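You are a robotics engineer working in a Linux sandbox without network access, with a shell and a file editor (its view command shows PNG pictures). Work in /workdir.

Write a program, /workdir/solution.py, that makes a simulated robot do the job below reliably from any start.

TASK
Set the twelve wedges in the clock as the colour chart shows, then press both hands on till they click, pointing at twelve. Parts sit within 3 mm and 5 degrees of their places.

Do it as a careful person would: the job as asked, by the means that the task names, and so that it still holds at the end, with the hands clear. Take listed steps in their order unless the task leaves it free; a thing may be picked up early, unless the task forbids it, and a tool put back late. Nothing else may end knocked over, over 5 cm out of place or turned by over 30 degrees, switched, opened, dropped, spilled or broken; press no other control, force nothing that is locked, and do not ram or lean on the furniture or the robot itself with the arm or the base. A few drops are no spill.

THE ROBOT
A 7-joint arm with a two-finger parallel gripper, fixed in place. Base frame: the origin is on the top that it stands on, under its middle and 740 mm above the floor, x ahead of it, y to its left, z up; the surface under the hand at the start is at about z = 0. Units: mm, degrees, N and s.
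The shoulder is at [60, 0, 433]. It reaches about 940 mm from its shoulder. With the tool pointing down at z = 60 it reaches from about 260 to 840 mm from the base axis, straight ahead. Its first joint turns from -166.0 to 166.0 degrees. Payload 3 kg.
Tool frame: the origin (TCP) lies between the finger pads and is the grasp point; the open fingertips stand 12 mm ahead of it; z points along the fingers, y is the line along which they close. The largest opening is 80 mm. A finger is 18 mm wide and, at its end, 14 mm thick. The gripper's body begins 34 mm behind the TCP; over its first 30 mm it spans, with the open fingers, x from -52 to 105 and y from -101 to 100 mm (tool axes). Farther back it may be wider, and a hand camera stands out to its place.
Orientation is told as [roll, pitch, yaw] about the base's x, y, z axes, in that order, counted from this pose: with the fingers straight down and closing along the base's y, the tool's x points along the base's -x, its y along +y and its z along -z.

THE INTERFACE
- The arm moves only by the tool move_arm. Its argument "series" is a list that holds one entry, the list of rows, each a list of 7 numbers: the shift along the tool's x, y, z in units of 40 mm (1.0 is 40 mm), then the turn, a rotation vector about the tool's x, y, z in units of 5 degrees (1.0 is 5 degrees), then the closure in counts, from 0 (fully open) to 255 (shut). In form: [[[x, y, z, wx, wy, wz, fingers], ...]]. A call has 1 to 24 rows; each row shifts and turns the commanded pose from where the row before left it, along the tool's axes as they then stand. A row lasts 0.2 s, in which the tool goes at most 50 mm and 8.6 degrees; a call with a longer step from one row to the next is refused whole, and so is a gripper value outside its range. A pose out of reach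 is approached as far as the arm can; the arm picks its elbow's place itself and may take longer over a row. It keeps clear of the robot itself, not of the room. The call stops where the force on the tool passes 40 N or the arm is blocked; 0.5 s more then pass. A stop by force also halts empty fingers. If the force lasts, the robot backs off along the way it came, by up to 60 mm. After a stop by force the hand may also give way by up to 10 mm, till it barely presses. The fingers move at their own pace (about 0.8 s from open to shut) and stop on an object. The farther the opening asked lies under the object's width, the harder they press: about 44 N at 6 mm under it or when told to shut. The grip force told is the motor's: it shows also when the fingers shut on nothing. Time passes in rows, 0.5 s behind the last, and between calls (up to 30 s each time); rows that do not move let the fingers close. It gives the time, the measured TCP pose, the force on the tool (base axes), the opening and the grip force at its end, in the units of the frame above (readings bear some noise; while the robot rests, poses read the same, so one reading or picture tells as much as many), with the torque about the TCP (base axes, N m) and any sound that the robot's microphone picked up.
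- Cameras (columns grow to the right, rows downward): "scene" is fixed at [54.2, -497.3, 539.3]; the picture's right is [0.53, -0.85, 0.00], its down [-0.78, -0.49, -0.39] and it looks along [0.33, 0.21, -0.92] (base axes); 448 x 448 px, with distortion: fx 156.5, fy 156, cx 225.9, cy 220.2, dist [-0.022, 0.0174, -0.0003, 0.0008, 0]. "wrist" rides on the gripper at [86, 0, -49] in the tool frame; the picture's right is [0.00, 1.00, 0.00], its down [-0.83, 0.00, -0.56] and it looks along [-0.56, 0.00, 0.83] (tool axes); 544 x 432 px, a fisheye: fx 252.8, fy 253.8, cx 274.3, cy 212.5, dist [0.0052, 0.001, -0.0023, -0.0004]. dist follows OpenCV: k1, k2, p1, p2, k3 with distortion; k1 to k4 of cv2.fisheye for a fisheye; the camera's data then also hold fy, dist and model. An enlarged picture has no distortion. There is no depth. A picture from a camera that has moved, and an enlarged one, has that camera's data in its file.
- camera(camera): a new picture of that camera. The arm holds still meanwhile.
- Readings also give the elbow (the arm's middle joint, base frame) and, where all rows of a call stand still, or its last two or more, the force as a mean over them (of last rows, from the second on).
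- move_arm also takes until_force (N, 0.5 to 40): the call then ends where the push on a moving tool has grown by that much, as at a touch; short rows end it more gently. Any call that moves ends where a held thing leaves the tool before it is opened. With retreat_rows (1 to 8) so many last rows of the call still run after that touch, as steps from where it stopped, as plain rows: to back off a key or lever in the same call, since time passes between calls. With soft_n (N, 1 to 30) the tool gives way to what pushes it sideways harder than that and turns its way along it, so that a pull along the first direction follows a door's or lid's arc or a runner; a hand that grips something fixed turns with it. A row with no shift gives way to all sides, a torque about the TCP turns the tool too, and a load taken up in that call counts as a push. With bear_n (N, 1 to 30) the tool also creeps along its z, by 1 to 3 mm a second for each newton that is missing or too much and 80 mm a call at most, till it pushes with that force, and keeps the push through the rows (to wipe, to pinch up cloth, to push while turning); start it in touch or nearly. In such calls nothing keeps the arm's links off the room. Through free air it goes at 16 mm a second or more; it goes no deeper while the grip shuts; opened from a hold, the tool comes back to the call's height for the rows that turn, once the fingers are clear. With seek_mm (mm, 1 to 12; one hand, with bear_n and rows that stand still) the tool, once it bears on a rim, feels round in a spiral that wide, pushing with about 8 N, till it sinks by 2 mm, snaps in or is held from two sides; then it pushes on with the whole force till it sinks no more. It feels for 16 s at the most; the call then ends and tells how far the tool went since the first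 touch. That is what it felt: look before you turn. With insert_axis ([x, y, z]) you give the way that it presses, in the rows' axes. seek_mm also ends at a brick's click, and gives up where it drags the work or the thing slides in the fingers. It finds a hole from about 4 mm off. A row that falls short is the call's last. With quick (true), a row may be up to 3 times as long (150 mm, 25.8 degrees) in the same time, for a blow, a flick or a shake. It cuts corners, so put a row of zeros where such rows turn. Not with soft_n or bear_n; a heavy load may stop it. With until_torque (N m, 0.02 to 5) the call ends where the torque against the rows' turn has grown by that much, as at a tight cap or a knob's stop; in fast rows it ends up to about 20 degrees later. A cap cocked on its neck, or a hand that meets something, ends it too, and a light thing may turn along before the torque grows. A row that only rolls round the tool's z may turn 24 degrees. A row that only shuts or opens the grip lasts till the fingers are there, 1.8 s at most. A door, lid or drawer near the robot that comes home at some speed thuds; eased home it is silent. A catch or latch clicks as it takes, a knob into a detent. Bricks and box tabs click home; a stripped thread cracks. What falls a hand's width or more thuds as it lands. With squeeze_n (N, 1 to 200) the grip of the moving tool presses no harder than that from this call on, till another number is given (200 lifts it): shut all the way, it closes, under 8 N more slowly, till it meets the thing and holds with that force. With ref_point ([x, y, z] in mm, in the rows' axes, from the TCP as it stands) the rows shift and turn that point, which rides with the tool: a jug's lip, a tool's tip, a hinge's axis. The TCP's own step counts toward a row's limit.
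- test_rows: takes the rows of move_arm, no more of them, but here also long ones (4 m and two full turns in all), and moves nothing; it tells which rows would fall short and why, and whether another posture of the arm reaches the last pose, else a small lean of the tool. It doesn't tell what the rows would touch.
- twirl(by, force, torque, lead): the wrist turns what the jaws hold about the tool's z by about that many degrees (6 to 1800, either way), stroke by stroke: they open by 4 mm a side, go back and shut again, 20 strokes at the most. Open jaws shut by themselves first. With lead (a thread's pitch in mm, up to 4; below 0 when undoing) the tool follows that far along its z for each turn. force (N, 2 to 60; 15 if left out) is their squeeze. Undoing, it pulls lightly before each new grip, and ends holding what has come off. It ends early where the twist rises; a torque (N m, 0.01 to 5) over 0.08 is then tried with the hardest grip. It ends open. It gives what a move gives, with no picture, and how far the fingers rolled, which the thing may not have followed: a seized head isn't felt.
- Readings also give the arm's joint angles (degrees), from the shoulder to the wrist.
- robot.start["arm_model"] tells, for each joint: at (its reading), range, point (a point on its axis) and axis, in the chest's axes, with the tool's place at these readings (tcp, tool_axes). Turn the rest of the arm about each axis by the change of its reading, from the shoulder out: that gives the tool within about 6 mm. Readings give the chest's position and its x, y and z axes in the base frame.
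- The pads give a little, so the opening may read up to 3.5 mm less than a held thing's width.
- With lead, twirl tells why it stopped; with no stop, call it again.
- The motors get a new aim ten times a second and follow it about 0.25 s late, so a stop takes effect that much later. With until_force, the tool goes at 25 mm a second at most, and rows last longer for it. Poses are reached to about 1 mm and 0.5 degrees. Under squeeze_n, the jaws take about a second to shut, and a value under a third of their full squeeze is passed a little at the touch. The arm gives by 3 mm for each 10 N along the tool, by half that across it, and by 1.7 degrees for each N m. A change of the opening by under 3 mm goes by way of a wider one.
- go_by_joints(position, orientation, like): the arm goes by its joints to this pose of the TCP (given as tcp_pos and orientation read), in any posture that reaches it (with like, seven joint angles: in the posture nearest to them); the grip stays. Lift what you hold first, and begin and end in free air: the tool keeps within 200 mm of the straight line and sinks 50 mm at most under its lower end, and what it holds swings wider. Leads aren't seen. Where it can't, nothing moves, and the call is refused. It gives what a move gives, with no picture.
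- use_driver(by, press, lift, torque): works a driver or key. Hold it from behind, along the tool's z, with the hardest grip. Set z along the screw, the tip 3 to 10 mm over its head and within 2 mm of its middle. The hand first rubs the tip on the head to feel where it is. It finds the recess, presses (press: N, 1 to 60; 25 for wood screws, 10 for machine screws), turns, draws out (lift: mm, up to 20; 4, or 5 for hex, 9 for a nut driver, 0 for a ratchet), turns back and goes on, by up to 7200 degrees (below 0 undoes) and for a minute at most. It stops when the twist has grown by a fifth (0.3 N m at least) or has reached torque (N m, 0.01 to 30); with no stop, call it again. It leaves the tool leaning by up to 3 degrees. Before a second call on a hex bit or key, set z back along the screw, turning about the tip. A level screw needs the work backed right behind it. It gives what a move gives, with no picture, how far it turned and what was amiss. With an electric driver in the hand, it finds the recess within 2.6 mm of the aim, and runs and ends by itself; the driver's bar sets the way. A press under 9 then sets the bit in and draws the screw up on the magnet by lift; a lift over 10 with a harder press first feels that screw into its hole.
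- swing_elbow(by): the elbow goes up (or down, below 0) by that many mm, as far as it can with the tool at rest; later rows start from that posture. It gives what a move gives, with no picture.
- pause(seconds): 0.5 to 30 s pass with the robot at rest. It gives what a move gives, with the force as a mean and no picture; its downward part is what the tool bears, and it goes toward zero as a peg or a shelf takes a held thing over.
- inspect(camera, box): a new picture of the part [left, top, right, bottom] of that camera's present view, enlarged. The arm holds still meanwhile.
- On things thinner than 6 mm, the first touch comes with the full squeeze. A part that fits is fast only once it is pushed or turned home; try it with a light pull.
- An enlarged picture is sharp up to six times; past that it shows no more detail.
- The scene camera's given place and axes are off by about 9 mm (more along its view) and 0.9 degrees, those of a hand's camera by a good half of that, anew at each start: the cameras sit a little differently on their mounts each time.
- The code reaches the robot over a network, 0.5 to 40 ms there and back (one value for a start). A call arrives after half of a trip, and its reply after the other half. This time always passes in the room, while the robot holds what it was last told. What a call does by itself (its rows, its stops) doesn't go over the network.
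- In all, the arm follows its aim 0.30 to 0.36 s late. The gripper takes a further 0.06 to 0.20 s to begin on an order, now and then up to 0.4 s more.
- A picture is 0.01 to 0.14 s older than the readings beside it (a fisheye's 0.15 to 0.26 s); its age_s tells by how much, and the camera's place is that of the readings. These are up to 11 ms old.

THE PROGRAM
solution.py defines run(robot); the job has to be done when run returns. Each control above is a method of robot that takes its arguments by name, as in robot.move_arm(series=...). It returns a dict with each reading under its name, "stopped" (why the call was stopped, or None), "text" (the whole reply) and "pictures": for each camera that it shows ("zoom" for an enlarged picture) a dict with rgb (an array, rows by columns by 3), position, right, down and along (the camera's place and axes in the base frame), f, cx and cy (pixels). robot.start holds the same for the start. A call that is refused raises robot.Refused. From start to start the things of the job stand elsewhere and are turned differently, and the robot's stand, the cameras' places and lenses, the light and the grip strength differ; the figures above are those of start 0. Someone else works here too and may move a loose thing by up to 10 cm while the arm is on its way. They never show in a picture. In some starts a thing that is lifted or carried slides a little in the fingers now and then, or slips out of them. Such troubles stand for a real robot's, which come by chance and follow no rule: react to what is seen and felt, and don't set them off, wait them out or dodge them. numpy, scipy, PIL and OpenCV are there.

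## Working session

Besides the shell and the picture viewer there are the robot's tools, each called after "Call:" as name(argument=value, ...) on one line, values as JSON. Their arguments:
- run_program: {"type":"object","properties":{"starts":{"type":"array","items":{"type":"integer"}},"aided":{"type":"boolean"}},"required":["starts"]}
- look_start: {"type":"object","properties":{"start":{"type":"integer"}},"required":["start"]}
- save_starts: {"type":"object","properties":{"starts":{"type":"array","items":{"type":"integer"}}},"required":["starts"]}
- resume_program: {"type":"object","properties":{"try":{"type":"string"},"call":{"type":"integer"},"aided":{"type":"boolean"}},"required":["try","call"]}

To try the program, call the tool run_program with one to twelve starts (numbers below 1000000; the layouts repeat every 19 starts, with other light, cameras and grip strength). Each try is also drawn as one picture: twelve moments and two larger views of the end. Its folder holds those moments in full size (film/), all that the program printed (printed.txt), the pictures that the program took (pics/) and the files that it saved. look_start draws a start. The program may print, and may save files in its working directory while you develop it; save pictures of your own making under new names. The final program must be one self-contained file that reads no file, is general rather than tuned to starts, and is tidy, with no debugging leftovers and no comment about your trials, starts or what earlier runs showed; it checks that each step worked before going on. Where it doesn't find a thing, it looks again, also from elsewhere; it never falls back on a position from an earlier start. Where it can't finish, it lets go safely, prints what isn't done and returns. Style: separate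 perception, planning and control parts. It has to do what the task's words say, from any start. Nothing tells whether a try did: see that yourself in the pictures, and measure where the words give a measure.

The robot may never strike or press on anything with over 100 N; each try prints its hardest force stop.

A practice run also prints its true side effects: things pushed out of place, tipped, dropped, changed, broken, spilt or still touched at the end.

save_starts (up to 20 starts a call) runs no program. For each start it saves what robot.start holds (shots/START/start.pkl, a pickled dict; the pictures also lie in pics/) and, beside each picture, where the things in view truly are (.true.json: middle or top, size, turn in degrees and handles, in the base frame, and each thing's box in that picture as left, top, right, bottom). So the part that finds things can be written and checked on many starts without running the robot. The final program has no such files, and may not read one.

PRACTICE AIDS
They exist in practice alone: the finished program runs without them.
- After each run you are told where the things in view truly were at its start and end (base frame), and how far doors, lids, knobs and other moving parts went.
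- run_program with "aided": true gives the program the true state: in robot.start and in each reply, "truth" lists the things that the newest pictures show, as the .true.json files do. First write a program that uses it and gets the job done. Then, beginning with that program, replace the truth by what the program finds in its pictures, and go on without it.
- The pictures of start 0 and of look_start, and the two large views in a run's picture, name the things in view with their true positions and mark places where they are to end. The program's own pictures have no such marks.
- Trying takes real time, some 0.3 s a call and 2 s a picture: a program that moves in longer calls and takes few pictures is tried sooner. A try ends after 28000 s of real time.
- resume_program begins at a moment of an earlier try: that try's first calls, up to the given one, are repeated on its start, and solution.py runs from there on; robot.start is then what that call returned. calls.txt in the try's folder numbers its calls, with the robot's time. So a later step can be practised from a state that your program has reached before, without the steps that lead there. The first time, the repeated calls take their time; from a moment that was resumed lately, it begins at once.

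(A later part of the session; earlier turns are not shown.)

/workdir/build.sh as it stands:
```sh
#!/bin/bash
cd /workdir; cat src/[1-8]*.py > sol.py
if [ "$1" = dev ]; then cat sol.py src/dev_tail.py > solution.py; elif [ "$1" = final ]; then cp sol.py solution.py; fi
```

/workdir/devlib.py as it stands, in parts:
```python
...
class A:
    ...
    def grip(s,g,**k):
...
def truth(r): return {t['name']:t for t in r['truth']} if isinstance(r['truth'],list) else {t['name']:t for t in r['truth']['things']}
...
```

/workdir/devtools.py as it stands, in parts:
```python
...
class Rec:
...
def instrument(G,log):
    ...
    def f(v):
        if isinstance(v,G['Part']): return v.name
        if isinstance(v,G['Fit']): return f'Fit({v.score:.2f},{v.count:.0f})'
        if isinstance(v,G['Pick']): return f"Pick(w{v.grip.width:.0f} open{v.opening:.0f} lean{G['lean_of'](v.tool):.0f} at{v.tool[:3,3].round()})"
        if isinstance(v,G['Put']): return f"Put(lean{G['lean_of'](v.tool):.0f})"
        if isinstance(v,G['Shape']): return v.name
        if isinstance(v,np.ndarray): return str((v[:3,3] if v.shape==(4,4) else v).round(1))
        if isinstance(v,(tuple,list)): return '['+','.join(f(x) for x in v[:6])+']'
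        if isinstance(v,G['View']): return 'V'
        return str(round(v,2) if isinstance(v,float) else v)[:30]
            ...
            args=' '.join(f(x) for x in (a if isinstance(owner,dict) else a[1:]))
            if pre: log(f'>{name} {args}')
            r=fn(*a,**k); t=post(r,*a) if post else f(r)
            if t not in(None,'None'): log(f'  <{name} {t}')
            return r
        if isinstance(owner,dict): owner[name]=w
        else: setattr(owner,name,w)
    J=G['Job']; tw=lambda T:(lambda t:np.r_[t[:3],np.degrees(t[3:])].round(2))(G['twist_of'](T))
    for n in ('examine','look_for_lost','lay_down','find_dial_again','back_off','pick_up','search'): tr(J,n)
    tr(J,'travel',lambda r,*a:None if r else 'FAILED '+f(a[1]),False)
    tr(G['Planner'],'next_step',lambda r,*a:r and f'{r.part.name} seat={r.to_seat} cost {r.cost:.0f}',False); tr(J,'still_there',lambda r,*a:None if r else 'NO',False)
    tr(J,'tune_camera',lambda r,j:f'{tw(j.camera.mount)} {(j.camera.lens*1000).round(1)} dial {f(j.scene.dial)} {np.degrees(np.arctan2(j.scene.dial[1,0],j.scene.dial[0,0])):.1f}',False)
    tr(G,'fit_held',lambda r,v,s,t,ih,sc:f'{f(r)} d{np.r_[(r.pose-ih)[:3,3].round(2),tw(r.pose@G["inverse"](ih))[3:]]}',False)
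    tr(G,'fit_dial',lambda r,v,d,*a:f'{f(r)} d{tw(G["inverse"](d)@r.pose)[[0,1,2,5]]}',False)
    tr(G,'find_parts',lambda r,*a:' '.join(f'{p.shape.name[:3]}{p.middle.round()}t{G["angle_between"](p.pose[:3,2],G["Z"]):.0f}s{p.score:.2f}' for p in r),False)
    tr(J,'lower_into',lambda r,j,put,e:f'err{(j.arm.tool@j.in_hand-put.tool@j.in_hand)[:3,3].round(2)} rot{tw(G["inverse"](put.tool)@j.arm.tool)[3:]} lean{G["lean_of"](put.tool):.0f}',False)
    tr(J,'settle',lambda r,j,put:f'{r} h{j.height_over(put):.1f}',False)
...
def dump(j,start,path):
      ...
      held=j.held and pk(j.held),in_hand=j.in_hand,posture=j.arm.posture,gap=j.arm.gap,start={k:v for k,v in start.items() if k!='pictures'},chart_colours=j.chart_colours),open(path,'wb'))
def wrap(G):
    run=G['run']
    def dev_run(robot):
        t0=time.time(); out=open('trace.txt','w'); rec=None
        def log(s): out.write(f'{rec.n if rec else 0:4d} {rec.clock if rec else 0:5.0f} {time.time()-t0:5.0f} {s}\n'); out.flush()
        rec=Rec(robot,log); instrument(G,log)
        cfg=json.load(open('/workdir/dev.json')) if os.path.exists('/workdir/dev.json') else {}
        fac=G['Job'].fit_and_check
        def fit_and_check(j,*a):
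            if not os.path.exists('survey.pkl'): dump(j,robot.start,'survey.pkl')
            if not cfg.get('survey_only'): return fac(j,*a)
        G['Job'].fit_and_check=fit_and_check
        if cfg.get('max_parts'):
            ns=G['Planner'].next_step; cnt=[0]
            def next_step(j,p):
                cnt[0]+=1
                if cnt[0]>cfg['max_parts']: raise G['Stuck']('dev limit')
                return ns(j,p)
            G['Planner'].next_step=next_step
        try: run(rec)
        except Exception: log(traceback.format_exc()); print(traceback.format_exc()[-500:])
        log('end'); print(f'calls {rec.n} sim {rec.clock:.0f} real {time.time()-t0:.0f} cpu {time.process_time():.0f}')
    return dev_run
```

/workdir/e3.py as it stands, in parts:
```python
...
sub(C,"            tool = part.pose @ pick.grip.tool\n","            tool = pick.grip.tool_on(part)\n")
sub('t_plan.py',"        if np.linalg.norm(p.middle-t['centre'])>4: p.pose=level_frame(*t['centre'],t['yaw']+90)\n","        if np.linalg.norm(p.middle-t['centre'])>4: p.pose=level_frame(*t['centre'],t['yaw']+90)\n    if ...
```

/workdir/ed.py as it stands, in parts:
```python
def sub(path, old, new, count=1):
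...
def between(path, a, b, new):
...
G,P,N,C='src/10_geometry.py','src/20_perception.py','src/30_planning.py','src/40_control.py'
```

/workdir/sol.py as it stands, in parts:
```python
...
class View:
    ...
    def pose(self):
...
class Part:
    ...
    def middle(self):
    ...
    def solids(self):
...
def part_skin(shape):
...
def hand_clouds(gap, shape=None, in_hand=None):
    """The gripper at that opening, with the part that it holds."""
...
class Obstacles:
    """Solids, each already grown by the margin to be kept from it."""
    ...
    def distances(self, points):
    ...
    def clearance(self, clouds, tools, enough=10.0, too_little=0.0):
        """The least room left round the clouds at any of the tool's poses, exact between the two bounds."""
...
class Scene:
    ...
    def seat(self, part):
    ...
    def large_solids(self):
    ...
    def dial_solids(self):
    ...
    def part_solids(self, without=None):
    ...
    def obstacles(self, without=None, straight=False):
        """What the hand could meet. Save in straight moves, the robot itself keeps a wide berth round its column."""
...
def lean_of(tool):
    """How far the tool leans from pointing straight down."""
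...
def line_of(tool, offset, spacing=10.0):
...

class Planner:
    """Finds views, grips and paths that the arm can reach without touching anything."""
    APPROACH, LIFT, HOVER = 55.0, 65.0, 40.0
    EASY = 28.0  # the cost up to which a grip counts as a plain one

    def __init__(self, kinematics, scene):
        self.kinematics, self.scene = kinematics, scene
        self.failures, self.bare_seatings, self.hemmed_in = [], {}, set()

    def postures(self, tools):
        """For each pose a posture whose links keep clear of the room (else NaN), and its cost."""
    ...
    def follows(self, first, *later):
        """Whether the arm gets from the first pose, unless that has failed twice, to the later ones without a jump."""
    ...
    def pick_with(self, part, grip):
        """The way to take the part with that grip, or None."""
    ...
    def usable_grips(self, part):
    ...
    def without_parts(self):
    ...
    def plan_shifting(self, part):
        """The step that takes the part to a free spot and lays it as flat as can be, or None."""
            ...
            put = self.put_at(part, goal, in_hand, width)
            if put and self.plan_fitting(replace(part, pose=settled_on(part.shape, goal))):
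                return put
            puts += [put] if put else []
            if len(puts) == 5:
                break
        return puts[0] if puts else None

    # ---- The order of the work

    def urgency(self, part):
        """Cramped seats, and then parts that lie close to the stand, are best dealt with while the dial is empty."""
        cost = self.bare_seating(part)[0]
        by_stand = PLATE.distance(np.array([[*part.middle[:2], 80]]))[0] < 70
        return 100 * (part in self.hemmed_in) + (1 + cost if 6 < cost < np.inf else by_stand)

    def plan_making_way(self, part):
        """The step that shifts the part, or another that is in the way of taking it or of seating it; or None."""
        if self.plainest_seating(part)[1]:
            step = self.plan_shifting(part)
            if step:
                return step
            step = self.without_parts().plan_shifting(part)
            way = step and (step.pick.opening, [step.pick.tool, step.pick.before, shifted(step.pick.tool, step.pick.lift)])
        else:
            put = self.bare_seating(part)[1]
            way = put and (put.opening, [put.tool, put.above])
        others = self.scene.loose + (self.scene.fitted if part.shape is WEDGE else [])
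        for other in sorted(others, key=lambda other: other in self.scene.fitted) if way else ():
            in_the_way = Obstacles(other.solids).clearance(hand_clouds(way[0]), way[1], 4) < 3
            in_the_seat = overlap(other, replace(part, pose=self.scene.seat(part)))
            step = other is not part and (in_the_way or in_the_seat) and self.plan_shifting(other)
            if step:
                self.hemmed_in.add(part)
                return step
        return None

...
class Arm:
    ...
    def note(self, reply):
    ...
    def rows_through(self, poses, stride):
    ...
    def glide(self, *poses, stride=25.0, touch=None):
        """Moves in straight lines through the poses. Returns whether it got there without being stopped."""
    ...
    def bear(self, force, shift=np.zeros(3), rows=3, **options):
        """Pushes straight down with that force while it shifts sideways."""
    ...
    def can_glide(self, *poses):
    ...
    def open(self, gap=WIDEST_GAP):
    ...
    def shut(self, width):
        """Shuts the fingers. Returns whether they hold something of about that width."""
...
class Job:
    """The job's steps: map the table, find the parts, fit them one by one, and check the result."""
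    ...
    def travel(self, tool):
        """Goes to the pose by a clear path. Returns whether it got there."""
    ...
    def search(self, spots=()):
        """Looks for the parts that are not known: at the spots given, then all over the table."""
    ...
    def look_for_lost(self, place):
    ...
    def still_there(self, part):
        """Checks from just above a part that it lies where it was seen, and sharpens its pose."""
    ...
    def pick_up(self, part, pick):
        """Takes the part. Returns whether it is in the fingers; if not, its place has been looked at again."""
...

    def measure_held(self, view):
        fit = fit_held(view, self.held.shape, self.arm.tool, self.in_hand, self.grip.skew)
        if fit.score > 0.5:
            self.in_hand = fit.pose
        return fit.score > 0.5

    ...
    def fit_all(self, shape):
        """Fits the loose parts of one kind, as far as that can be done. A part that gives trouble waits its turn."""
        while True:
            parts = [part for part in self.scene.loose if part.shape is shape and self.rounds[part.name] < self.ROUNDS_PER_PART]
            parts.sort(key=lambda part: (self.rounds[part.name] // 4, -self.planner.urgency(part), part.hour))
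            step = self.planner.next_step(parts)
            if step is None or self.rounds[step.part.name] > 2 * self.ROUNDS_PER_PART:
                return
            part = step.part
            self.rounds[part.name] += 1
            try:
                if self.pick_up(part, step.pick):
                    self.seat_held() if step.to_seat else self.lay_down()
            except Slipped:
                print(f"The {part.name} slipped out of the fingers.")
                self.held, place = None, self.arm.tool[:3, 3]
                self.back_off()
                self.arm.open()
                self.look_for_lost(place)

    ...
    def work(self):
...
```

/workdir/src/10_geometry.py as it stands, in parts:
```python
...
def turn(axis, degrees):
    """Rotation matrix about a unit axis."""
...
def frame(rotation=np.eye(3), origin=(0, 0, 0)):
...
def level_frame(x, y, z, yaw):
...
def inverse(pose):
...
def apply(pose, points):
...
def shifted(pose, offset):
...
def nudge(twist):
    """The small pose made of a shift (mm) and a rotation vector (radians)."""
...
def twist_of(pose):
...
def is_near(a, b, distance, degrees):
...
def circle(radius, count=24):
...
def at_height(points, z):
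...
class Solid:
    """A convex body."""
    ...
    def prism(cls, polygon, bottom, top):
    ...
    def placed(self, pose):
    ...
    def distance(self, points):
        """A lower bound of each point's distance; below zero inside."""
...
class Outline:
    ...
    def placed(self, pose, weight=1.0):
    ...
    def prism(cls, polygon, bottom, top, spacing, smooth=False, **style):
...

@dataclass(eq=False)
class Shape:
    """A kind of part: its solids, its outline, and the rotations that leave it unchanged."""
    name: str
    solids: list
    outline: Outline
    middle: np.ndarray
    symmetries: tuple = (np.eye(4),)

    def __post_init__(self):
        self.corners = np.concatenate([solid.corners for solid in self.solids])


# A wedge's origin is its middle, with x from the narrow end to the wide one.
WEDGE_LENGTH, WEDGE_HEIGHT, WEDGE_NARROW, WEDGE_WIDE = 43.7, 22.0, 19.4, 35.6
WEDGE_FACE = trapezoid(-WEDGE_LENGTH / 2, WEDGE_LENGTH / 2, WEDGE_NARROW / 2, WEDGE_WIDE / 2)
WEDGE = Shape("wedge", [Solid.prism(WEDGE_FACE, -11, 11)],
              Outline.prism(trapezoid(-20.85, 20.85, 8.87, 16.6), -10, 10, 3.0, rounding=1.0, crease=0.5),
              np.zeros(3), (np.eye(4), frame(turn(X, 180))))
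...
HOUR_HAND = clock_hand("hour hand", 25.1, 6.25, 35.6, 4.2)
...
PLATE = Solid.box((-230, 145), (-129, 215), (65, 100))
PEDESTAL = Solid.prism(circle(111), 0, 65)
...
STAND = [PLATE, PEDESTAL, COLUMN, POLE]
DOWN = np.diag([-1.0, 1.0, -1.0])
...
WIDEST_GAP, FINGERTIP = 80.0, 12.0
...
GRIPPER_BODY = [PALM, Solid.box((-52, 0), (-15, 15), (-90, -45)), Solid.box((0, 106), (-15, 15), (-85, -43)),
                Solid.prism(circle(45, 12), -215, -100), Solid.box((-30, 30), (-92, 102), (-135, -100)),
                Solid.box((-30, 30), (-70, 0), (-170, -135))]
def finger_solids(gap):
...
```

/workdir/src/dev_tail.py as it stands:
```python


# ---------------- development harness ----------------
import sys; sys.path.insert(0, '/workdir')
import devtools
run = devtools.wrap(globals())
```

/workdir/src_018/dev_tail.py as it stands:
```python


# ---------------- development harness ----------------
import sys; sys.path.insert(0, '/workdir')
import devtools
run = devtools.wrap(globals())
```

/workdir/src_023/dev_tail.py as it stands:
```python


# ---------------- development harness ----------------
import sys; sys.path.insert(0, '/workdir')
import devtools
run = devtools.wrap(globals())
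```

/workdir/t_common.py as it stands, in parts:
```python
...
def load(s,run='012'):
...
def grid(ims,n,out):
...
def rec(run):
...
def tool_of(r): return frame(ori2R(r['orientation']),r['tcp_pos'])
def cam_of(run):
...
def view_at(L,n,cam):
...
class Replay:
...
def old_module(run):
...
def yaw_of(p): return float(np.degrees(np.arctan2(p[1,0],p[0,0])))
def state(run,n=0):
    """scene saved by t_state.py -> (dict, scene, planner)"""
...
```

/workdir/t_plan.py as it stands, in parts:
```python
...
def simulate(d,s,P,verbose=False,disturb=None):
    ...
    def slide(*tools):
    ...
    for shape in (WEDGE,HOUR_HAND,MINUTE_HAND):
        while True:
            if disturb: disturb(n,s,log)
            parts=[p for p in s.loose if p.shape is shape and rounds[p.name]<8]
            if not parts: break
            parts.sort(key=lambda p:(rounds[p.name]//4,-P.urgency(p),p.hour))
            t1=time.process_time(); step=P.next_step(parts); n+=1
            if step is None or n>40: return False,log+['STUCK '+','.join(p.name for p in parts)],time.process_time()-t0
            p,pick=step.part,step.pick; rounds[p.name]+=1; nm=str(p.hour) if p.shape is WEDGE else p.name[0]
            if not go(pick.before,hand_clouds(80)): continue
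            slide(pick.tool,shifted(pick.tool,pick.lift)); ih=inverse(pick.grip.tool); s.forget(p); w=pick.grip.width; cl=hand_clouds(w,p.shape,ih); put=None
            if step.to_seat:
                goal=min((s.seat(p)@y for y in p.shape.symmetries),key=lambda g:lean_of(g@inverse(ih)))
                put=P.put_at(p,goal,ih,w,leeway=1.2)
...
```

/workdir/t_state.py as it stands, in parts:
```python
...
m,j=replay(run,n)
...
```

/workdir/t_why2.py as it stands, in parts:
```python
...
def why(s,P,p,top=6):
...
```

View /workdir/v/a.png

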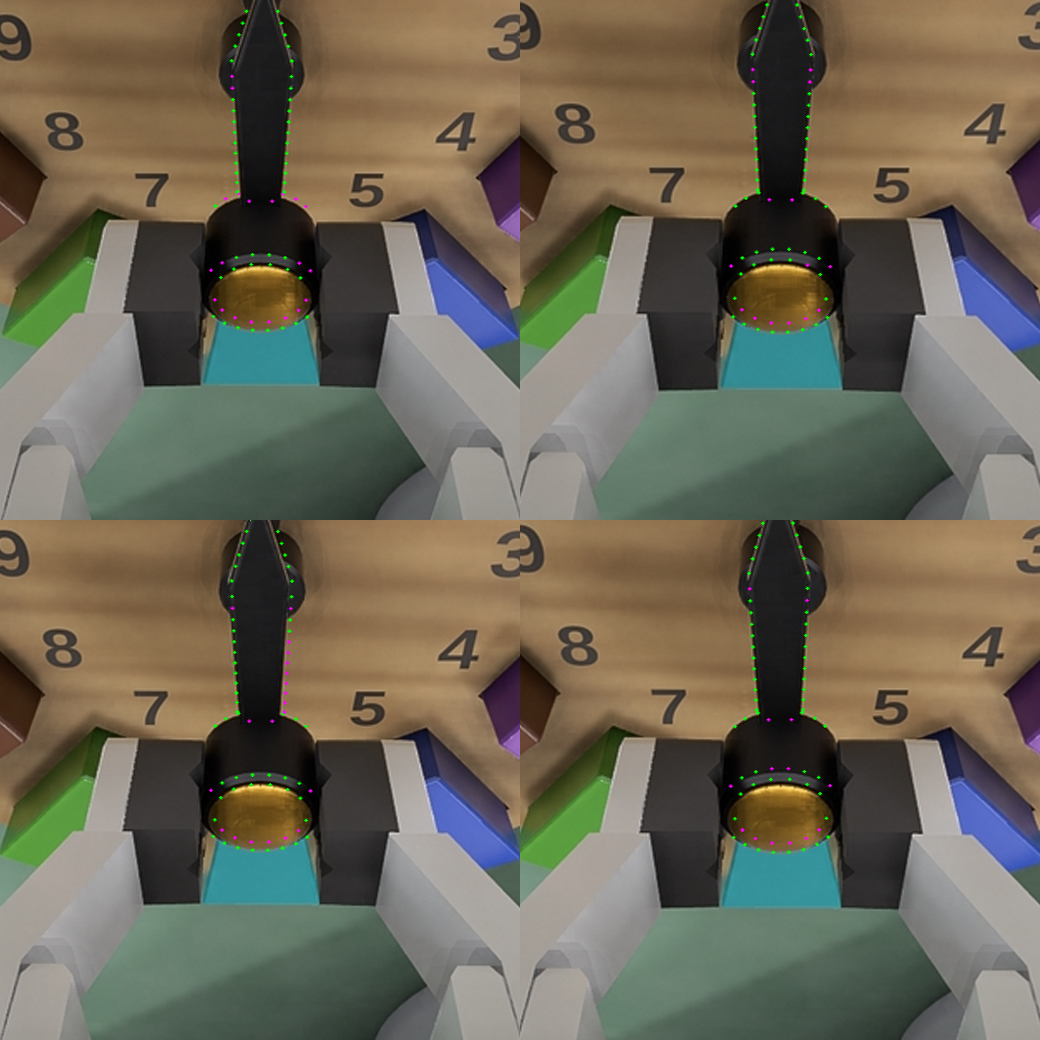

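```bash
cd /workdir && cat > t_held.py <<'E'
"""collects all held-part pictures with the program's prior and the truth -> v/held.pkl"""
from t_common import *
import sys,re
out=[]
for run in sys.argv[1:]:
    L=rec(run); cam=cam_of(run); T=open(f'runs/{run}/trace.txt').read().split('\n'); cur=None
    for l in T:
        if not l.strip() or not l.split()[0].isdigit(): continue
        n=int(l.split()[0])
        if '>pick_up' in l: cur=dict(name=' '.join(l.split()[4:6]),w=int(re.search(r'\(w(\d+)',l)[1]),run=run,k=0)
        if '<fit_resting' in l and cur and 'truth0' not in cur: cur['truth0']={t['name']:t for t in L[n][2]['truth']}; cur['n0']=n
        if '<shut True' in l: cur['tool0']=tool_of(L[n][2])
        if '<fit_held' in l:
            v=view_at(L,n,cam); t0=min((t for t in cur['truth0'].values() if 'wedge' in t['name'] and 'board' not in t['name'] or 'hand' in t['name']),key=lambda t:np.linalg.norm(t['centre']-cur['tool0'][:3,3]))
            t=v.truth.get(t0['name'])
            if t is None: print('no truth',run,n); continue
            a=apply(inverse(cur['tool0']),t0['centre']); b=apply(inverse(v.tool),t['centre'])
            d=np.array(re.search(r'd\[(.*)\]',l)[1].split(),float)
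            dy=(t['yaw']-yaw_of(v.tool)-t0['yaw']+yaw_of(cur['tool0'])+180)%360-180
            out.append(dict(cur,n=n,true=b-a,d=d,score=float(re.search(r'Fit.([0-9.]+)',l)[1]),dy=dy,tilt=(t0.get('tilt'),t.get('tilt')),lean=(lean_of(cur['tool0']),lean_of(v.tool)))); cur['k']+=1
pickle.dump(out,open('v/held.pkl','wb'))
print(len(out))
for o in out:
    if o['k']==0 and (np.abs(o['true']).max()>1.6 or np.abs(o['d']).max()>1.6):
        print(o['run'][4:],o['n'],o['name'],'w',o['w'],'true',o['true'].round(1),'tilt',o['tilt'],'lean',np.round(o['lean']),'est',o['d'].round(1),o['score'])
E
python t_held.py $(ls -d runs/023*/rec.pkl | cut -d/ -f2)
```

```text
223
start39 170 wedge 12 w 44 true [ 0.2 -0.3  0.5] tilt (0, 0) lean [38. 38.] est [-0.2  0.   0.9  0.  -5.4 -0. ] 0.92
start39 252 wedge 4 w 44 true [-0.9 -1.4  0. ] tilt (0, 0) lean [7. 7.] est [-0.2  0.  -0.2  0.   1.7  0. ] 0.95
start40 276 wedge 9 w 44 true [-0.8  0.4 -0.3] tilt (0, 0) lean [0. 0.] est [-1.7 -0.   0.2 -0.  -1.  -0. ] 0.93
start40 393 wedge 2 w 33 true [-0.4  0.6  0.6] tilt (0, 0) lean [0. 0.] est [ -1.6  -0.    6.3  -1.  -36.2  -1.6] 0.84
start40 432 wedge 2 w 44 true [ 0.2 -1.   0.2] tilt (0, 0) lean [0. 0.] est [ 0.9 -0.  -0.5  0.   2.6 -0. ] 0.8
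start40 466 hour hand w 18 true [-0.   0.7  0.1] tilt (0, 0) lean [7. 7.] est [-4.  -0.   2.6  0.  -2.6  0.2] 0.73
start40 505 minute hand w 18 true [ 0.8 -2.4 -0.2] tilt (0, 0) lean [7. 7.] est [-2.9 -0.   1.5  0.1 -3.9 -0.3] 0.85
start42 179 wedge 7 w 36 true [ 0.2 -0.6 -0. ] tilt (18, 2) lean [30. 45.] est [ 0.9  0.1 -0.9  2.7  4.2  2.9] 0.93
start42 376 wedge 11 w 44 true [-0.1  1.3  2.6] tilt (0, 2) lean [0. 0.] est [ 1.2  0.   2.  -0.  -2.8  0. ] 0.74
start42 451 hour hand w 18 true [ 0.6 -1.5 -0.5] tilt (23, 4) lean [ 5. 23.] est [-1.4 -0.1 -0.7 -0.2 -2.8 -2.4] 0.92
start42 469 minute hand w 18 true [-0.2 -0.6 -1.1] tilt (0, 0) lean [0. 0.] est [-3.3  0.   1.1 -0.4 -0.6  0. ] 0.89
start43 210 wedge 3 w 44 true [-0.1 -0.2  0.2] tilt (0, 0) lean [0. 0.] est [ 1.1 -0.  -0.9 -0.   2.  -0. ] 0.9
start43 240 wedge 4 w 44 true [-0.3  1.9 -0. ] tilt (0, 0) lean [8. 8.] est [ 0.  -0.  -0.4  0.  -0.1 -0. ] 0.88
start45 139 wedge 1 w 44 true [-0.6 -0.5  3.1] tilt (0, 3) lean [15. 15.] est [-0.7 -0.1  2.5  0.1 -3.8 -0.1] 0.94
start45 176 wedge 2 w 44 true [-1.2  1.   0.5] tilt (0, 2) lean [22. 23.] est [-2.2  0.   1.7 -0.   0.8  0. ] 0.84
start45 199 wedge 3 w 44 true [0.9 1.6 3.1] tilt (0, 3) lean [7. 7.] est [ 0.7  0.   2.7 -0.   3.8  0. ] 0.94
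start45 267 wedge 5 w 44 true [-0.  -0.6  4.1] tilt (0, 0) lean [0. 0.] est [-1.2  0.1  4.5 -0.  -1.   0. ] 0.96
start45 338 wedge 9 w 44 true [-0.1 -0.2  3.7] tilt (0, 1) lean [0. 0.] est [-0.  0.  4.  0. -0. -0.] 0.92
start45 386 wedge 11 w 44 true [ 0.5 -1.1  0.9] tilt (0, 0) lean [0. 0.] est [ 0.  -0.   1.9 -0.  -0.1  0. ] 0.91
start46 161 wedge 6 w 30 true [0.1 0.  0.1] tilt (15, 0) lean [ 8. 23.] est [ 0.2  0.1 -0.9  3.9  1.6  1.8] 0.87
start46 324 wedge 4 w 44 true [ 0.8  0.3 -0.3] tilt (0, 0) lean [0. 0.] est [ 1.2  0.  -1.1  0.   2.2 -0. ] 0.79
start46 358 wedge 7 w 44 true [0.  0.1 3.5] tilt (0, 2) lean [0. 0.] est [ 0.   0.   2.8 -0.   0.   0. ] 0.91
start46 523 hour hand w 18 true [ 0.3  0.5 -2.1] tilt (30, 30) lean [8. 8.] est [ 2.8  0.3 -2.3 -6.7  9.3 -3.6] 0.83
start46 565 minute hand w 18 true [-0.2  0.9 -0.1] tilt (0, 0) lean [0. 0.] est [-2.9  0.1  1.7 -0.2 -3.5  0. ] 0.87
start47 129 wedge 5 w 31 true [ 0.2 -0.1 -0.2] tilt (0, 0) lean [0. 0.] est [ -5.    0.    6.8  -0.3 -40.2  -0.2] 0.92
start47 165 wedge 5 w 31 true [0.  1.1 0.1] tilt (0, 0) lean [0. 0.] est [ -2.9  -0.    6.2  -0.2 -36.7   0. ] 0.92
start47 373 wedge 9 w 44 true [ 0.8  0.5 -0. ] tilt (0, 0) lean [0. 0.] est [ 0.8  0.  -0.4 -0.   2.7  0. ] 0.86
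start47 518 minute hand w 18 true [ 0.7  0.4 -0.5] tilt (36, 3) lean [37.  0.] est [-3.9 -0.   0.7  0.2 -7.   0.6] 0.88
start47 558 minute hand w 18 true [ 0.7  0.5 -0.1] tilt (0, 0) lean [0. 0.] est [-4.7  0.   2.7 -0.1 -4.3  0. ] 0.87
start47 598 minute hand w 18 true [-0.   0.   0.1] tilt (0, 0) lean [0. 0.] est [-3.7 -0.   2.3  0.  -2.3 -0.2] 0.87
start47 638 minute hand w 18 true [ 0.2  1.1 -0.3] tilt (0, 0) lean [0. 0.] est [-3.2 -0.   2.   0.1 -3.8 -0.4] 0.87
start47 678 minute hand w 18 true [ 0.4  0.1 -0.5] tilt (0, 0) lean [0. 0.] est [-2.9 -0.   1.8  0.2 -4.4 -0.7] 0.87
start48 149 wedge 1 w 30 true [ 0.6  0.2 -0.4] tilt (0, 0) lean [15. 15.] est [ 0.9  0.  -1.   0.6  0.6  2. ] 0.88
start48 300 wedge 2 w 31 true [-0.  -0.6  0. ] tilt (0, 0) lean [8. 8.] est [ 0.6  0.   0.1  2.3 -0.7  3.8] 0.87
start48 637 minute hand w 18 true [ 0.6  0.4 -0.3] tilt (0, 0) lean [0. 0.] est [-4.   0.   2.4 -0.1 -2.5  0.2] 0.87
start48 677 minute hand w 18 true [ 0.5  0.4 -1.3] tilt (0, 0) lean [0. 0.] est [-2.3 -0.   1.3  0.  -0.4  0.4] 0.87
start49 92 wedge 4 w 36 true [ 0.3 -1.1  0.5] tilt (13, 12) lean [41. 41.] est [ 0.4 -0.1 -0.1 -3.5 -1.3 -3.7] 0.97
start49 166 wedge 4 w 44 true [-0.7  1.  -0.5] tilt (0, 0) lean [0. 0.] est [ 0.2 -0.  -1.   0.   2.1 -0. ] 0.85
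start49 193 wedge 5 w 44 true [-0.1 -1.6 -0.3] tilt (18, 0) lean [18.  0.] est [ 0.8  0.  -1.5 -0.   2.6  0. ] 0.87
start49 437 hour hand w 18 true [ 0.  -0.8 -0.6] tilt (14, 2) lean [12.  0.] est [-0.  -0.1 -1.1  0.6 -0.1  3.8] 0.75
start50 131 wedge 12 w 30 true [ 0.1 -0.6  0. ] tilt (0, 0) lean [22. 22.] est [-0.5 -0.   1.1 -0.3  2.   0.8] 0.89
start50 167 wedge 10 w 44 true [-1.4 -0.8  3. ] tilt (17, 5) lean [23. 15.] est [-1.4  0.1  3.4  0.  -6.4 -0. ] 0.88
start50 244 wedge 4 w 44 true [ 0.5  0.6 -0. ] tilt (0, 1) lean [0. 0.] est [ 0.3 -0.  -0.4  0.   2.4 -0. ] 0.91
start50 403 wedge 9 w 44 true [0.6 0.7 0.2] tilt (0, 0) lean [23. 22.] est [-0.8  0.1  0.7 -0.   2.   0. ] 0.91
start50 422 wedge 9 w 44 true [-0.1  0.3 -0.7] tilt (0, 1) lean [8. 8.] est [-0.8  0.1  0.6 -0.   2.   0. ] 0.84
start50 591 wedge 9 w 44 true [-0.6 -0.3  1.4] tilt (0, 0) lean [8. 8.] est [-1.2  0.1  1.6 -0.   2.2  0. ] 0.84
start52 213 wedge 6 w 31 true [-4.  -1.4  0.1] tilt (0, 2) lean [0. 0.] est [ -3.8  -0.    4.3   0.2 -33.6  -1.8] 0.86
start52 252 wedge 6 w 31 true [ 0.4  0.2 -0.2] tilt (0, 0) lean [7. 8.] est [ 3.  -0.  -2.   0.1  1.9 -0.3] 0.87
start52 283 wedge 7 w 44 true [-0.5  0.1  0.9] tilt (90, 90) lean [52. 52.] est [-0.   0.1  0.6  4.3  0.   0.4] 0.89
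start52 411 wedge 8 w 44 true [-0.2 -0.5 -0. ] tilt (0, 0) lean [0. 0.] est [ 1.4 -0.1 -0.8 -0.   3.1 -0. ] 0.89
start52 487 wedge 12 w 44 true [0.4 0.3 4.2] tilt (0, 1) lean [0. 0.] est [ 0. -0.  3. -0.  0.  0.] 0.91
start55 170 wedge 6 w 44 true [ 0.8 -0.2  4. ] tilt (0, 4) lean [8. 8.] est [ 1.5 -0.1  2.9 -0.   5.2 -0. ] 0.89
start55 238 wedge 10 w 44 true [-0.5 -1.   0.1] tilt (14, 3) lean [19.  8.] est [-0.7 -0.   0.4  0.  -4.  -0. ] 0.81
start55 261 wedge 11 w 44 true [0.3 2.2 0.3] tilt (0, 0) lean [0. 0.] est [-0.  -0.  -0.3 -0.   0.  -0. ] 0.89
start55 278 wedge 12 w 44 true [-0.   0.5  3.9] tilt (0, 1) lean [0. 0.] est [-0.6 -0.1  3.5 -0.   1.4 -0. ] 0.89
start55 349 wedge 8 w 44 true [ 0.2 -0.5 -0.8] tilt (0, 0) lean [30. 30.] est [ 0.8  0.   0.2 -0.   1.8  0. ] 0.89
start55 386 wedge 2 w 35 true [0.  0.5 0.2] tilt (0, 1) lean [23. 23.] est [ 0.  -0.2 -0.2 -0.3 -0.  -1.6] 0.81
start55 465 hour hand w 18 true [ 0.  -0.2 -0.4] tilt (0, 0) lean [7. 7.] est [-0.  -0.   0.  -2.7  0.  20.9] 0.72
```

```bash
cd /workdir && cat > t_replay.py <<'E'
"""replays runs; dumps the job's state at each fit_held / check_seated to v/hover_RUN.pkl"""
from t_common import *
import sys
def pk(p): return dict(shape=p.shape.name,pose=p.pose,score=p.score,colour_costs=p.colour_costs,hour=p.hour,on_dial=p.on_dial)
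for run in sys.argv[1:]:
    m=old_module(run); r=Replay(rec(run),10**6); j=m.Job(r); out=[]
    def snap(kind,**k):
        s=j.scene
        out.append(dict(k,kind=kind,n=r.n,table=s.table,chart=s.chart,dial=s.dial,boards=[b.corners for b in s.boards],clutter=[b.corners for b in s.clutter],loose=[pk(p) for p in s.loose],fitted=[pk(p) for p in s.fitted],
          held=j.held and pk(j.held),in_hand=j.in_hand,skew=j.grip and j.grip.skew,posture=j.arm.posture,gap=j.arm.gap,tool=j.arm.tool,chart_colours=j.chart_colours,cam=(j.camera.mount,j.camera.lens,j.camera.balance)))
    def wrap(name):
        f=getattr(m.Job,name)
        def w(self,*a,**k):
            snap(name,**({'part':pk(a[0])} if name in('check_seated','still_there') else {})); return f(self,*a,**k)
        setattr(m.Job,name,w)
    for name in ('measure_held','check_seated','still_there','let_go','is_done'): wrap(name)
    try: j.work()
    except End as e: print(run,'ended at',e,'of',len(r.L))
    pickle.dump(out,open(f'v/hover_{run}.pkl','wb')); print(run,len(out),flush=True)
E
export OMP_NUM_THREADS=1 OPENBLAS_NUM_THREADS=1
nohup nice python t_replay.py 023_start55 023_start47 023_start40 023_start52 023_start45 023_start46 023_start42 023_start48 023_start49 023_start39 023_start50 023_start43 > v/replay.log 2>&1 &
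python - <<'E'
import pickle,numpy as np
out=pickle.load(open('/workdir/v/held.pkl','rb'))
print([ (round(o['dy']),o['tilt']) for o in out if 'hand' in o['name'] and o['k']==0])
E
cat > t_x.py <<'E'
from t_why3 import *
d,s,P=state('023_start43'); p=[p for p in s.loose if p.name=='wedge 7'][0]; print(p.pose.round(2)); 
for b in s.boards: print(b.corners[::2,:2].round())
why(s,P,p)
t=time.time(); print(P.plan_shifting(p),time.time()-t)
E
python t_x.py
```

```text
[(1, (0, 0)), (0, (0, 0)), (0, (0, 0)), (0, (0, 0)), (6, (23, 4)), (0, (0, 0)), (0, (0, 0)), (0, (0, 0)), (-2, (30, 30)), (-1, (0, 0)), (0, (0, 0)), (0, (0, 0)), (-3, (36, 3)), (0, (0, 0)), (1, (0, 0)), (1, (0, 0)), (1, (0, 0)), (1, (0, 0)), (0, (0, 0)), (0, (0, 0)), (-3, (14, 2)), (0, (0, 0)), (0, (0, 0)), (0, (0, 0)), (-1, (0, 0))]
[[  0.03   1.     0.   184.26]
 [ -1.     0.03  -0.     7.84]
 [ -0.    -0.     1.     9.82]
 [  0.     0.     0.     1.  ]]
[[ 171.  -16.]
 [ 455. -190.]
 [ 171.  -16.]
 [ 455. -190.]]
[[186. 354.]
 [438. 568.]
 [186. 354.]
 [438. 568.]]
    ((-2.4), [((-2.4), 'board')], 44, 30, 9, True, True)
    ((-4.2), [((-4.2), 'board')], 44, 30, 6, True, True)
    ((-4.8), [((-4.8), 'board'), ((-1.0), 'dial'), ((-0.2), 'col')], 44, 53, 9, True, True)
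    ((-5.8), [((-5.8), 'board'), ((-3.4), 'col'), ((-2.9), 'dial')], 44, 53, 3, True, True)
    ((-5.9), [((-5.9), 'board')], 44, 30, 3, True, True)
    ((-5.9), [((-5.9), 'board'), ((-1.8), 'col'), ((-1.7), 'dial')], 44, 53, 6, True, True)
None 4.025399684906006
```

```bash
cd /workdir && cat t_why.py | head -40; cat > t_plot.py <<'E'
from t_common import *
def plot(s,out=None,box=(80,420,-220,260),k=2,extra=()):
    x0,x1,y0,y1=box; im=np.full((int((x1-x0)*k),int((y1-y0)*k),3),255,np.uint8)
    def px(p): return np.int32(np.c_[(y1-p[:,1])*k,(x1-p[:,0])*k])
    def poly(c,col,th=1): cv2.polylines(im,[cv2.convexHull(px(np.asarray(c)))],True,col,th,cv2.LINE_AA)
    for b in s.boards: poly(b.corners,(0,120,200))
    for b in s.dial_solids(): poly(b.corners,(0,80,160))
    for b in STAND[:3]+s.large_solids(): poly(b.corners,(120,120,120))
    for p in s.loose+s.fitted:
        for b in p.solids: poly(b.corners,(0,140,0))
        cv2.putText(im,str(p.hour),tuple(px(p.middle[None])[0].tolist()),0,.4,(0,0,0))
    for c,col in extra: poly(c,col)
    if out: cv2.imwrite(out,im)
    return im
E
cat > t_x.py <<'E'
from t_plot import *
a=plot(state('023_start43')[1],k=1.4); d,s,P=state('023_start50'); p=[p for p in s.loose if p.hour==7][0]; p.pose=level_frame(153,49,11,-20)
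grid([a,plot(s,k=1.4)],2,'v/a.png')
E
python t_x.py
```

```text
from t_plan import *
def plot(s,path,extra=()):
    im=np.full((900,700,3),255,np.uint8); k=0.55
    def poly(c,col,t=1): cv2.polylines(im,[cv2.convexHull(np.c_[350-k*c[:,1]*1.0,650-k*c[:,0]].astype(np.int32))],True,col,t)
    poly(at_height(s.table,0),(0,128,0))
    for b in s.boards: poly(b.corners,(0,160,200))
    for b in s.large_solids()+STAND+s.dial_solids(): poly(b.corners,(0,0,0))
    for p in s.loose+s.fitted:
        for b in p.solids: poly(b.corners,(0,0,255) if p in s.loose else (255,0,0))
    cv2.imwrite(path,im)
if __name__=='__main__':
  for l in sys.argv[1:]:
    f=f'v/stuck{l}.pkl'; d,s,P=scene_of(int(l)); d0,s0,P0=scene_of(int(l))
    ok,log,t=simulate(d,s,P); names=log[-1][6:].split(',')
    pickle.dump([(p.name,p.pose,p in s.fitted) for p in s.loose+s.fitted],open(f,'wb'))
    for p in s.loose:
        if p.name in names:
            print(l,p.name,p.middle.round(),'z',p.pose[:3,2].round(2),'x',p.pose[:3,0].round(2),'low %.1f'%apply(p.pose,p.shape.corners)[:,2].min(),'seat',s.seat(p)[:3,3].round(),'seat_cost',P.seat_cost(p),'bare',P.bare_seat_cost(p),'urg',P.urgency(p))
            G=P.usable_grips(p); print('   usable',len(G),'pickable',sum(P.pick_with(p,g) is not None for g in G),'spots',P.free_spots(p,p.middle,2))
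```

View /workdir/v/a.png

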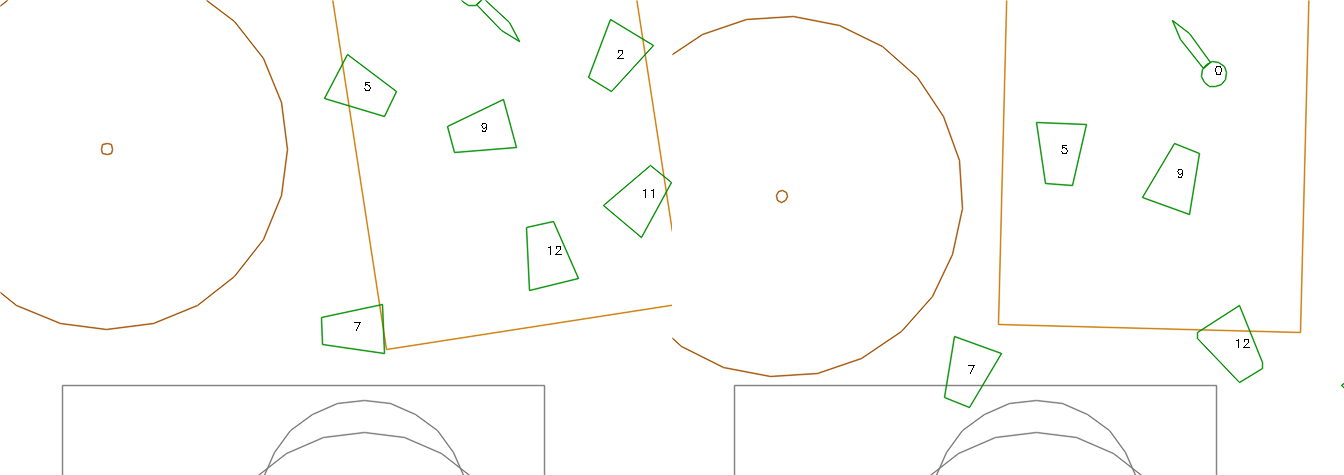

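```bash
cd /workdir && cat v/replay.log; cat ed.py
python - <<'E'
from ed import *
sub('/workdir/devtools.py',"""        try: run(rec)
""","""        if cfg.get('resume'): prepare_resume(G,rec,cfg,log)
        try: run(rec)
""")
sub('/workdir/devtools.py',"def wrap(G):","""def prepare_resume(G,rec,cfg,log):
    name,n=cfg['resume']; first=pickle.load(open(f'/workdir/runs/{name}/rec.pkl','rb'))[2]
    d=[s for s in pickle.load(open(f'/workdir/v/hover_{name}.pkl','rb')) if s['n']<=n][-1]
    r=rec.pause(seconds=0.5); rec.start=dict(first,**{k:v for k,v in r.items() if k!='pictures'})
    def work(j):
        shapes={s.name:s for s in (G['WEDGE'],G['HOUR_HAND'],G['MINUTE_HAND'])}; s=j.scene
        mk=lambda p:G['Part'](**dict(p,shape=shapes[p['shape']]))
        s.table,s.chart,s.dial=d['table'],d['chart'],d['dial']; s.boards=[G['Solid'](c) for c in d['boards']]; s.clutter=[G['Solid'](c) for c in d['clutter']]
        s.loose=[mk(p) for p in d['loose']]; s.fitted=[mk(p) for p in d['fitted']]; j.chart_colours=d['chart_colours']; j.camera.mount,j.camera.lens,j.camera.balance=d['cam']
        if cfg.get('script'): exec(open('/workdir/'+cfg['script']).read(),dict(G,j=j,robot=rec,log=log))
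        else: old(j)
    old=G['Job'].work; G['Job'].work=work
    if not cfg.get('script'): G['Job'].map_table=lambda j:[]
def wrap(G):""")
E
sed -n 1,200p runs/023_start55/calls.txt | tail -3
```

```text
def sub(path, old, new, count=1):
    s=open(path).read(); assert old in s, (path, old[:60]); open(path,'w').write(s.replace(old,new,count))
def between(path, a, b, new):
    s=open(path).read(); i=s.index(a); j=s.index(b,i) if b else len(s); open(path,'w').write(s[:i]+new+s[j:])
G,P,N,C='src/10_geometry.py','src/20_perception.py','src/30_planning.py','src/40_control.py'
198 357.8 s pause
199 357.8 s inspect
200 360.1 s move_arm
```

```bash
cd /workdir && cat > e4.py <<'E'
from ed import *
between(N,'''@dataclass
class Step:''','''class Planner:''','''@dataclass
class Drag:
    """The shut fingers come from `before` to `tool`, just over a part, press on it and draw it along by `shift`."""
    tool: np.ndarray
    before: np.ndarray
    shift: np.ndarray


@dataclass
class Step:
    """A part to drag or to pick, and whether it goes to its seat or is only shifted to a freer spot."""
    part: Part
    move: Pick | Drag
    to_seat: bool
    cost: float


''')
sub(N,'''    # ---- The order of the work
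''','''    # ---- Dragging a part that the fingers cannot get round

    def lanes(self, part):
        """Level shifts by which the part can slide to a roomier place, the best first."""
        scene, body = self.scene, apply(part.pose, part_skin(part.shape))
        body = body[body[:, 2] > body[:, 2].min() + 3]
        low = Obstacles([PEDESTAL] + scene.boards + scene.large_solids() + scene.dial_solids() + scene.part_solids(without=part))
        tall = Obstacles([PLATE.placed(frame(origin=-70 * Z))] + scene.large_solids())
        table = Solid.prism(scene.table, -999, 999)

        def merit(shift):
            middle = (part.middle + shift)[None]
            return (min(tall.distances(middle).min(), -table.distance(middle)[0], 120) + 1.5 * min(low.distances(body + shift).min(), 15)
                    - max(np.linalg.norm(middle - self.kinematics.shoulder) - 800, 0) - 0.2 * np.linalg.norm(shift))

        least, shifts = min(low.distances(body).min(), 2) - 0.3, []
        for heading in at_height(circle(1, 36), 0):
            free = itertools.takewhile(lambda length: low.distances(body + length * heading).min() > least, range(5, 66, 5))
            shifts += [length * heading for length in free if length in (20, 35, 50, 65)]
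        return sorted((shift for shift in shifts if merit(shift) > merit(0 * Z) + 5), key=merit, reverse=True)

    def presses_on(self, part):
        """(cost, pose) for ways to hold the shut fingertips just over the part's top."""
        top = part.solids[0].planes[part.solids[0].planes[:, 2].argmax()]
        spots = [spot for spot in part.middle + at_height(np.r_[[(0, 0)], circle(7, 8), circle(14, 8)], 0)
                 if part.solids[0].distance(spot[None])[0] < -5]
        for spot, heading, lean in itertools.product(spots, range(0, 360, 15), np.r_[-66:-41:6, -36:67:12]):
            axes = turn(Z, heading) @ turn(Y, lean) @ DOWN
            lowest_edge = axes @ (-9 * np.sign(round(axes[2, 0], 3)), 0, FINGERTIP)
            over = spot + (6 - (top[:3] @ spot + top[3]) / top[2]) * Z
            yield 0.2 * abs(lean) + np.linalg.norm(spot - part.middle), frame(axes, over - lowest_edge)

    def plan_dragging(self, part):
        """The step that draws the part to a roomier place under the fingertips, or None."""
        shifts, clouds, options = self.lanes(part), hand_clouds(0), []
        others, around = self.scene.obstacles(without=part, straight=True), self.scene.obstacles()
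        for cost, tool in self.presses_on(part) if shifts else ():
            room = others.clearance(clouds, [shifted(tool, -7 * Z)], 8)
            options += [(cost - 3 * room, tool)] if room >= 0 else []
        strain = self.postures([tool for _, tool in options])[1] if options else []
        ranked = sorted((cost + s, index) for index, ((cost, _), s) in enumerate(zip(options, strain)) if s < np.inf)
        for shift, (cost, index) in itertools.product(shifts[::6], ranked[:60]):
            tool = options[index][1]
            back, low = -self.APPROACH * tool[:3, 2], shifted(tool, -7 * Z)
            ways = line_of(tool, back) + line_of(low, shift) + line_of(shifted(tool, shift), back)
            if (others.clearance(clouds, ways, 1) >= 0
                    and around.clearance(hand_clouds(WIDEST_GAP), [shifted(tool, back), shifted(tool, back + shift)], 1) >= 0
                    and self.follows(shifted(tool, back), low, shifted(low, shift))):
                return Step(part, Drag(tool, shifted(tool, back), shift), False, cost)
        return None

    # ---- The order of the work
''')
sub(N,'''            step = self.plan_shifting(part)
            if step:
                return step
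            step = self.without_parts().plan_shifting(part)
            way = step and (step.pick.opening, [step.pick.tool, step.pick.before, shifted(step.pick.tool, step.pick.lift)])
''','''            step = self.plan_shifting(part) or self.plan_dragging(part)
            if step:
                return step
            step = self.without_parts().plan_shifting(part)
            way = step and (step.move.opening, [step.move.tool, step.move.before, shifted(step.move.tool, step.move.lift)])
''')
sub(C,'''    def measure_held(self, view):''','''    def drag(self, part, drag):
        """Draws the part along under the shut fingertips, and looks where it has got to."""
        arm, pressed = self.arm, shifted(drag.tool, -6 * Z)
        arm.open()
        if not self.travel(drag.before):
            return
        if not arm.can_glide(drag.tool, pressed):
            self.planner.failures += [drag.before] * 2
            return
        if self.still_there(part):
            arm.open(0)
            arm.glide(drag.tool, shifted(pressed, -5 * Z), stride=4, touch=3)
            if is_near(arm.tool, pressed, 4.5, 5):
                arm.bear(4)
                arm.bear(4, drag.shift, rows=16)
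            raised = shifted(arm.tool, 6 * Z)
            arm.glide(raised, shifted(raised, (drag.before - drag.tool)[:3, 3]), stride=10)
            arm.open()
            self.planner.failures.append(drag.before)
        self.look_for_lost(part.middle)

    def measure_held(self, view):''')
sub(C,'''                if self.pick_up(part, step.pick):
''','''                if isinstance(step.move, Drag):
                    self.drag(part, step.move)
                elif self.pick_up(part, step.move):
''')
sub('t_plan.py',"p,pick=step.part,step.pick;","p,pick=step.part,step.move;")
sub('t_plan.py',"            slide(pick.tool,shifted(pick.tool,pick.lift));","""            if isinstance(pick,Drag):
                slide(pick.tool,shifted(pick.before,pick.shift)); p.pose=shifted(p.pose,pick.shift); log.append(f'drag{nm}[l{lean_of(pick.tool):.0f} {pick.shift[:2].round()}]'); continue
            slide(pick.tool,shifted(pick.tool,pick.lift));""")
sub('devtools.py',"for n in ('examine',","for n in ('drag','examine',")
sub('devtools.py',"        if isinstance(v,G['Put']):","""        if isinstance(v,G['Drag']): return f"Drag(lean{G['lean_of'](v.tool):.0f} at{v.tool[:3,3].round()} by{v.shift.round()})"
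        if isinstance(v,G['Put']):""")
E
python e4.py && ./build.sh && python --version && cat > t_x.py <<'E'
from t_plot import *
ims=[]
for run in ('023_start43','023_start50'):
    d,s,P=state(run); p=[p for p in s.loose if p.hour==7][0]
    if '50' in run: p.pose=level_frame(153,49,11,-20)
    t=time.time(); print(np.round(P.lanes(p)[:4])); st=P.plan_dragging(p); print(time.time()-t)
    m=st.move; print(st.cost,lean_of(m.tool),m.tool[:3].round(2),m.shift)
    ims.append(plot(s,k=1.4,extra=[(apply(m.tool,b.corners),(0,0,255)) for b in GRIPPER_BODY[:3]+finger_solids(0)]+[(apply(p.pose,WEDGE.corners)+m.shift,(255,0,0))]))
grid(ims,2,'v/a.png')
E
python t_x.py; cat v/replay.log
```

```text
Python 3.13.15
[[61. 22.  0.]
 [56. 32.  0.]
 [43. 25.  0.]
 [38. 32.  0.]]
5.366350173950195
-7.336936677428998 48.00000000010319 [[ -0.67   0.    -0.74 192.1 ]
 [  0.     1.     0.     2.89]
 [  0.74   0.    -0.67  41.52]] [61.08 22.23  0.  ]
[[34.  6.  0.]
 [15. 13.  0.]]
5.682181119918823
9.547549044168745 60.000000000066166 [[ -0.48   0.26  -0.84 158.69]
 [  0.13   0.97   0.22  47.47]
 [  0.87   0.    -0.5   41.79]] [34.47  6.08  0.  ]
023_start55 70
```

```bash
cd /workdir && cat > x_turn.py <<'E'
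arm=j.arm; part=[p for p in j.scene.loose if p.shape is HOUR_HAND][0]
def tr(tag):
    r=robot.inspect(camera='wrist',box=[150,130,400,380]); print(tag,[(t['name'][:6],t['centre'],t['yaw']) for t in r['truth'] if t['name'] in('hour hand','clock dial')],arm.tool[:3,3],round(float(np.degrees(np.arctan2(arm.tool[1,0],arm.tool[0,0]))),1),arm.gap)
grips=sorted(j.planner.usable_grips(part),key=lambda g:g.cost+lean_of(part.pose@g.tool))
pick=next(filter(None,(j.planner.pick_with(part,g) for g in grips)))
j.travel(pick.before); arm.open(pick.opening); arm.glide(pick.tool,stride=5,touch=5); print(arm.shut(18)); tr('held')
err=twist_of(inverse(part.pose)@j.scene.seat(part))[5]; print('err',np.degrees(err))
goal=part.pose@nudge([0,0,0,0,0,err])@inverse(part.pose)@arm.tool
r=robot.move_arm(series=[arm.rows_through([goal],1.5)],until_torque=0.25); arm.note(r); arm.aim=arm.tool; print(r['stopped'],r['wrist_torque'],r['contact_force']); tr('turned')
r=robot.pause(seconds=1); print(r['wrist_torque'],r['contact_force'])
for k in range(1):
    ok=arm.glide(shifted(arm.tool,20*Z),stride=1.5,touch=25); print(ok,arm.text[-300:]); tr('pulled')
E
echo '{"resume":["023_start55",484],"script":"x_turn.py"}' > dev.json; ./build.sh dev; sed -n 483,486p runs/023_start55/calls.txt
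```

```text
483 815.1 s pause
484 815.1 s inspect
485 834.7 s move_arm
486 835.8 s go_by_joints
```

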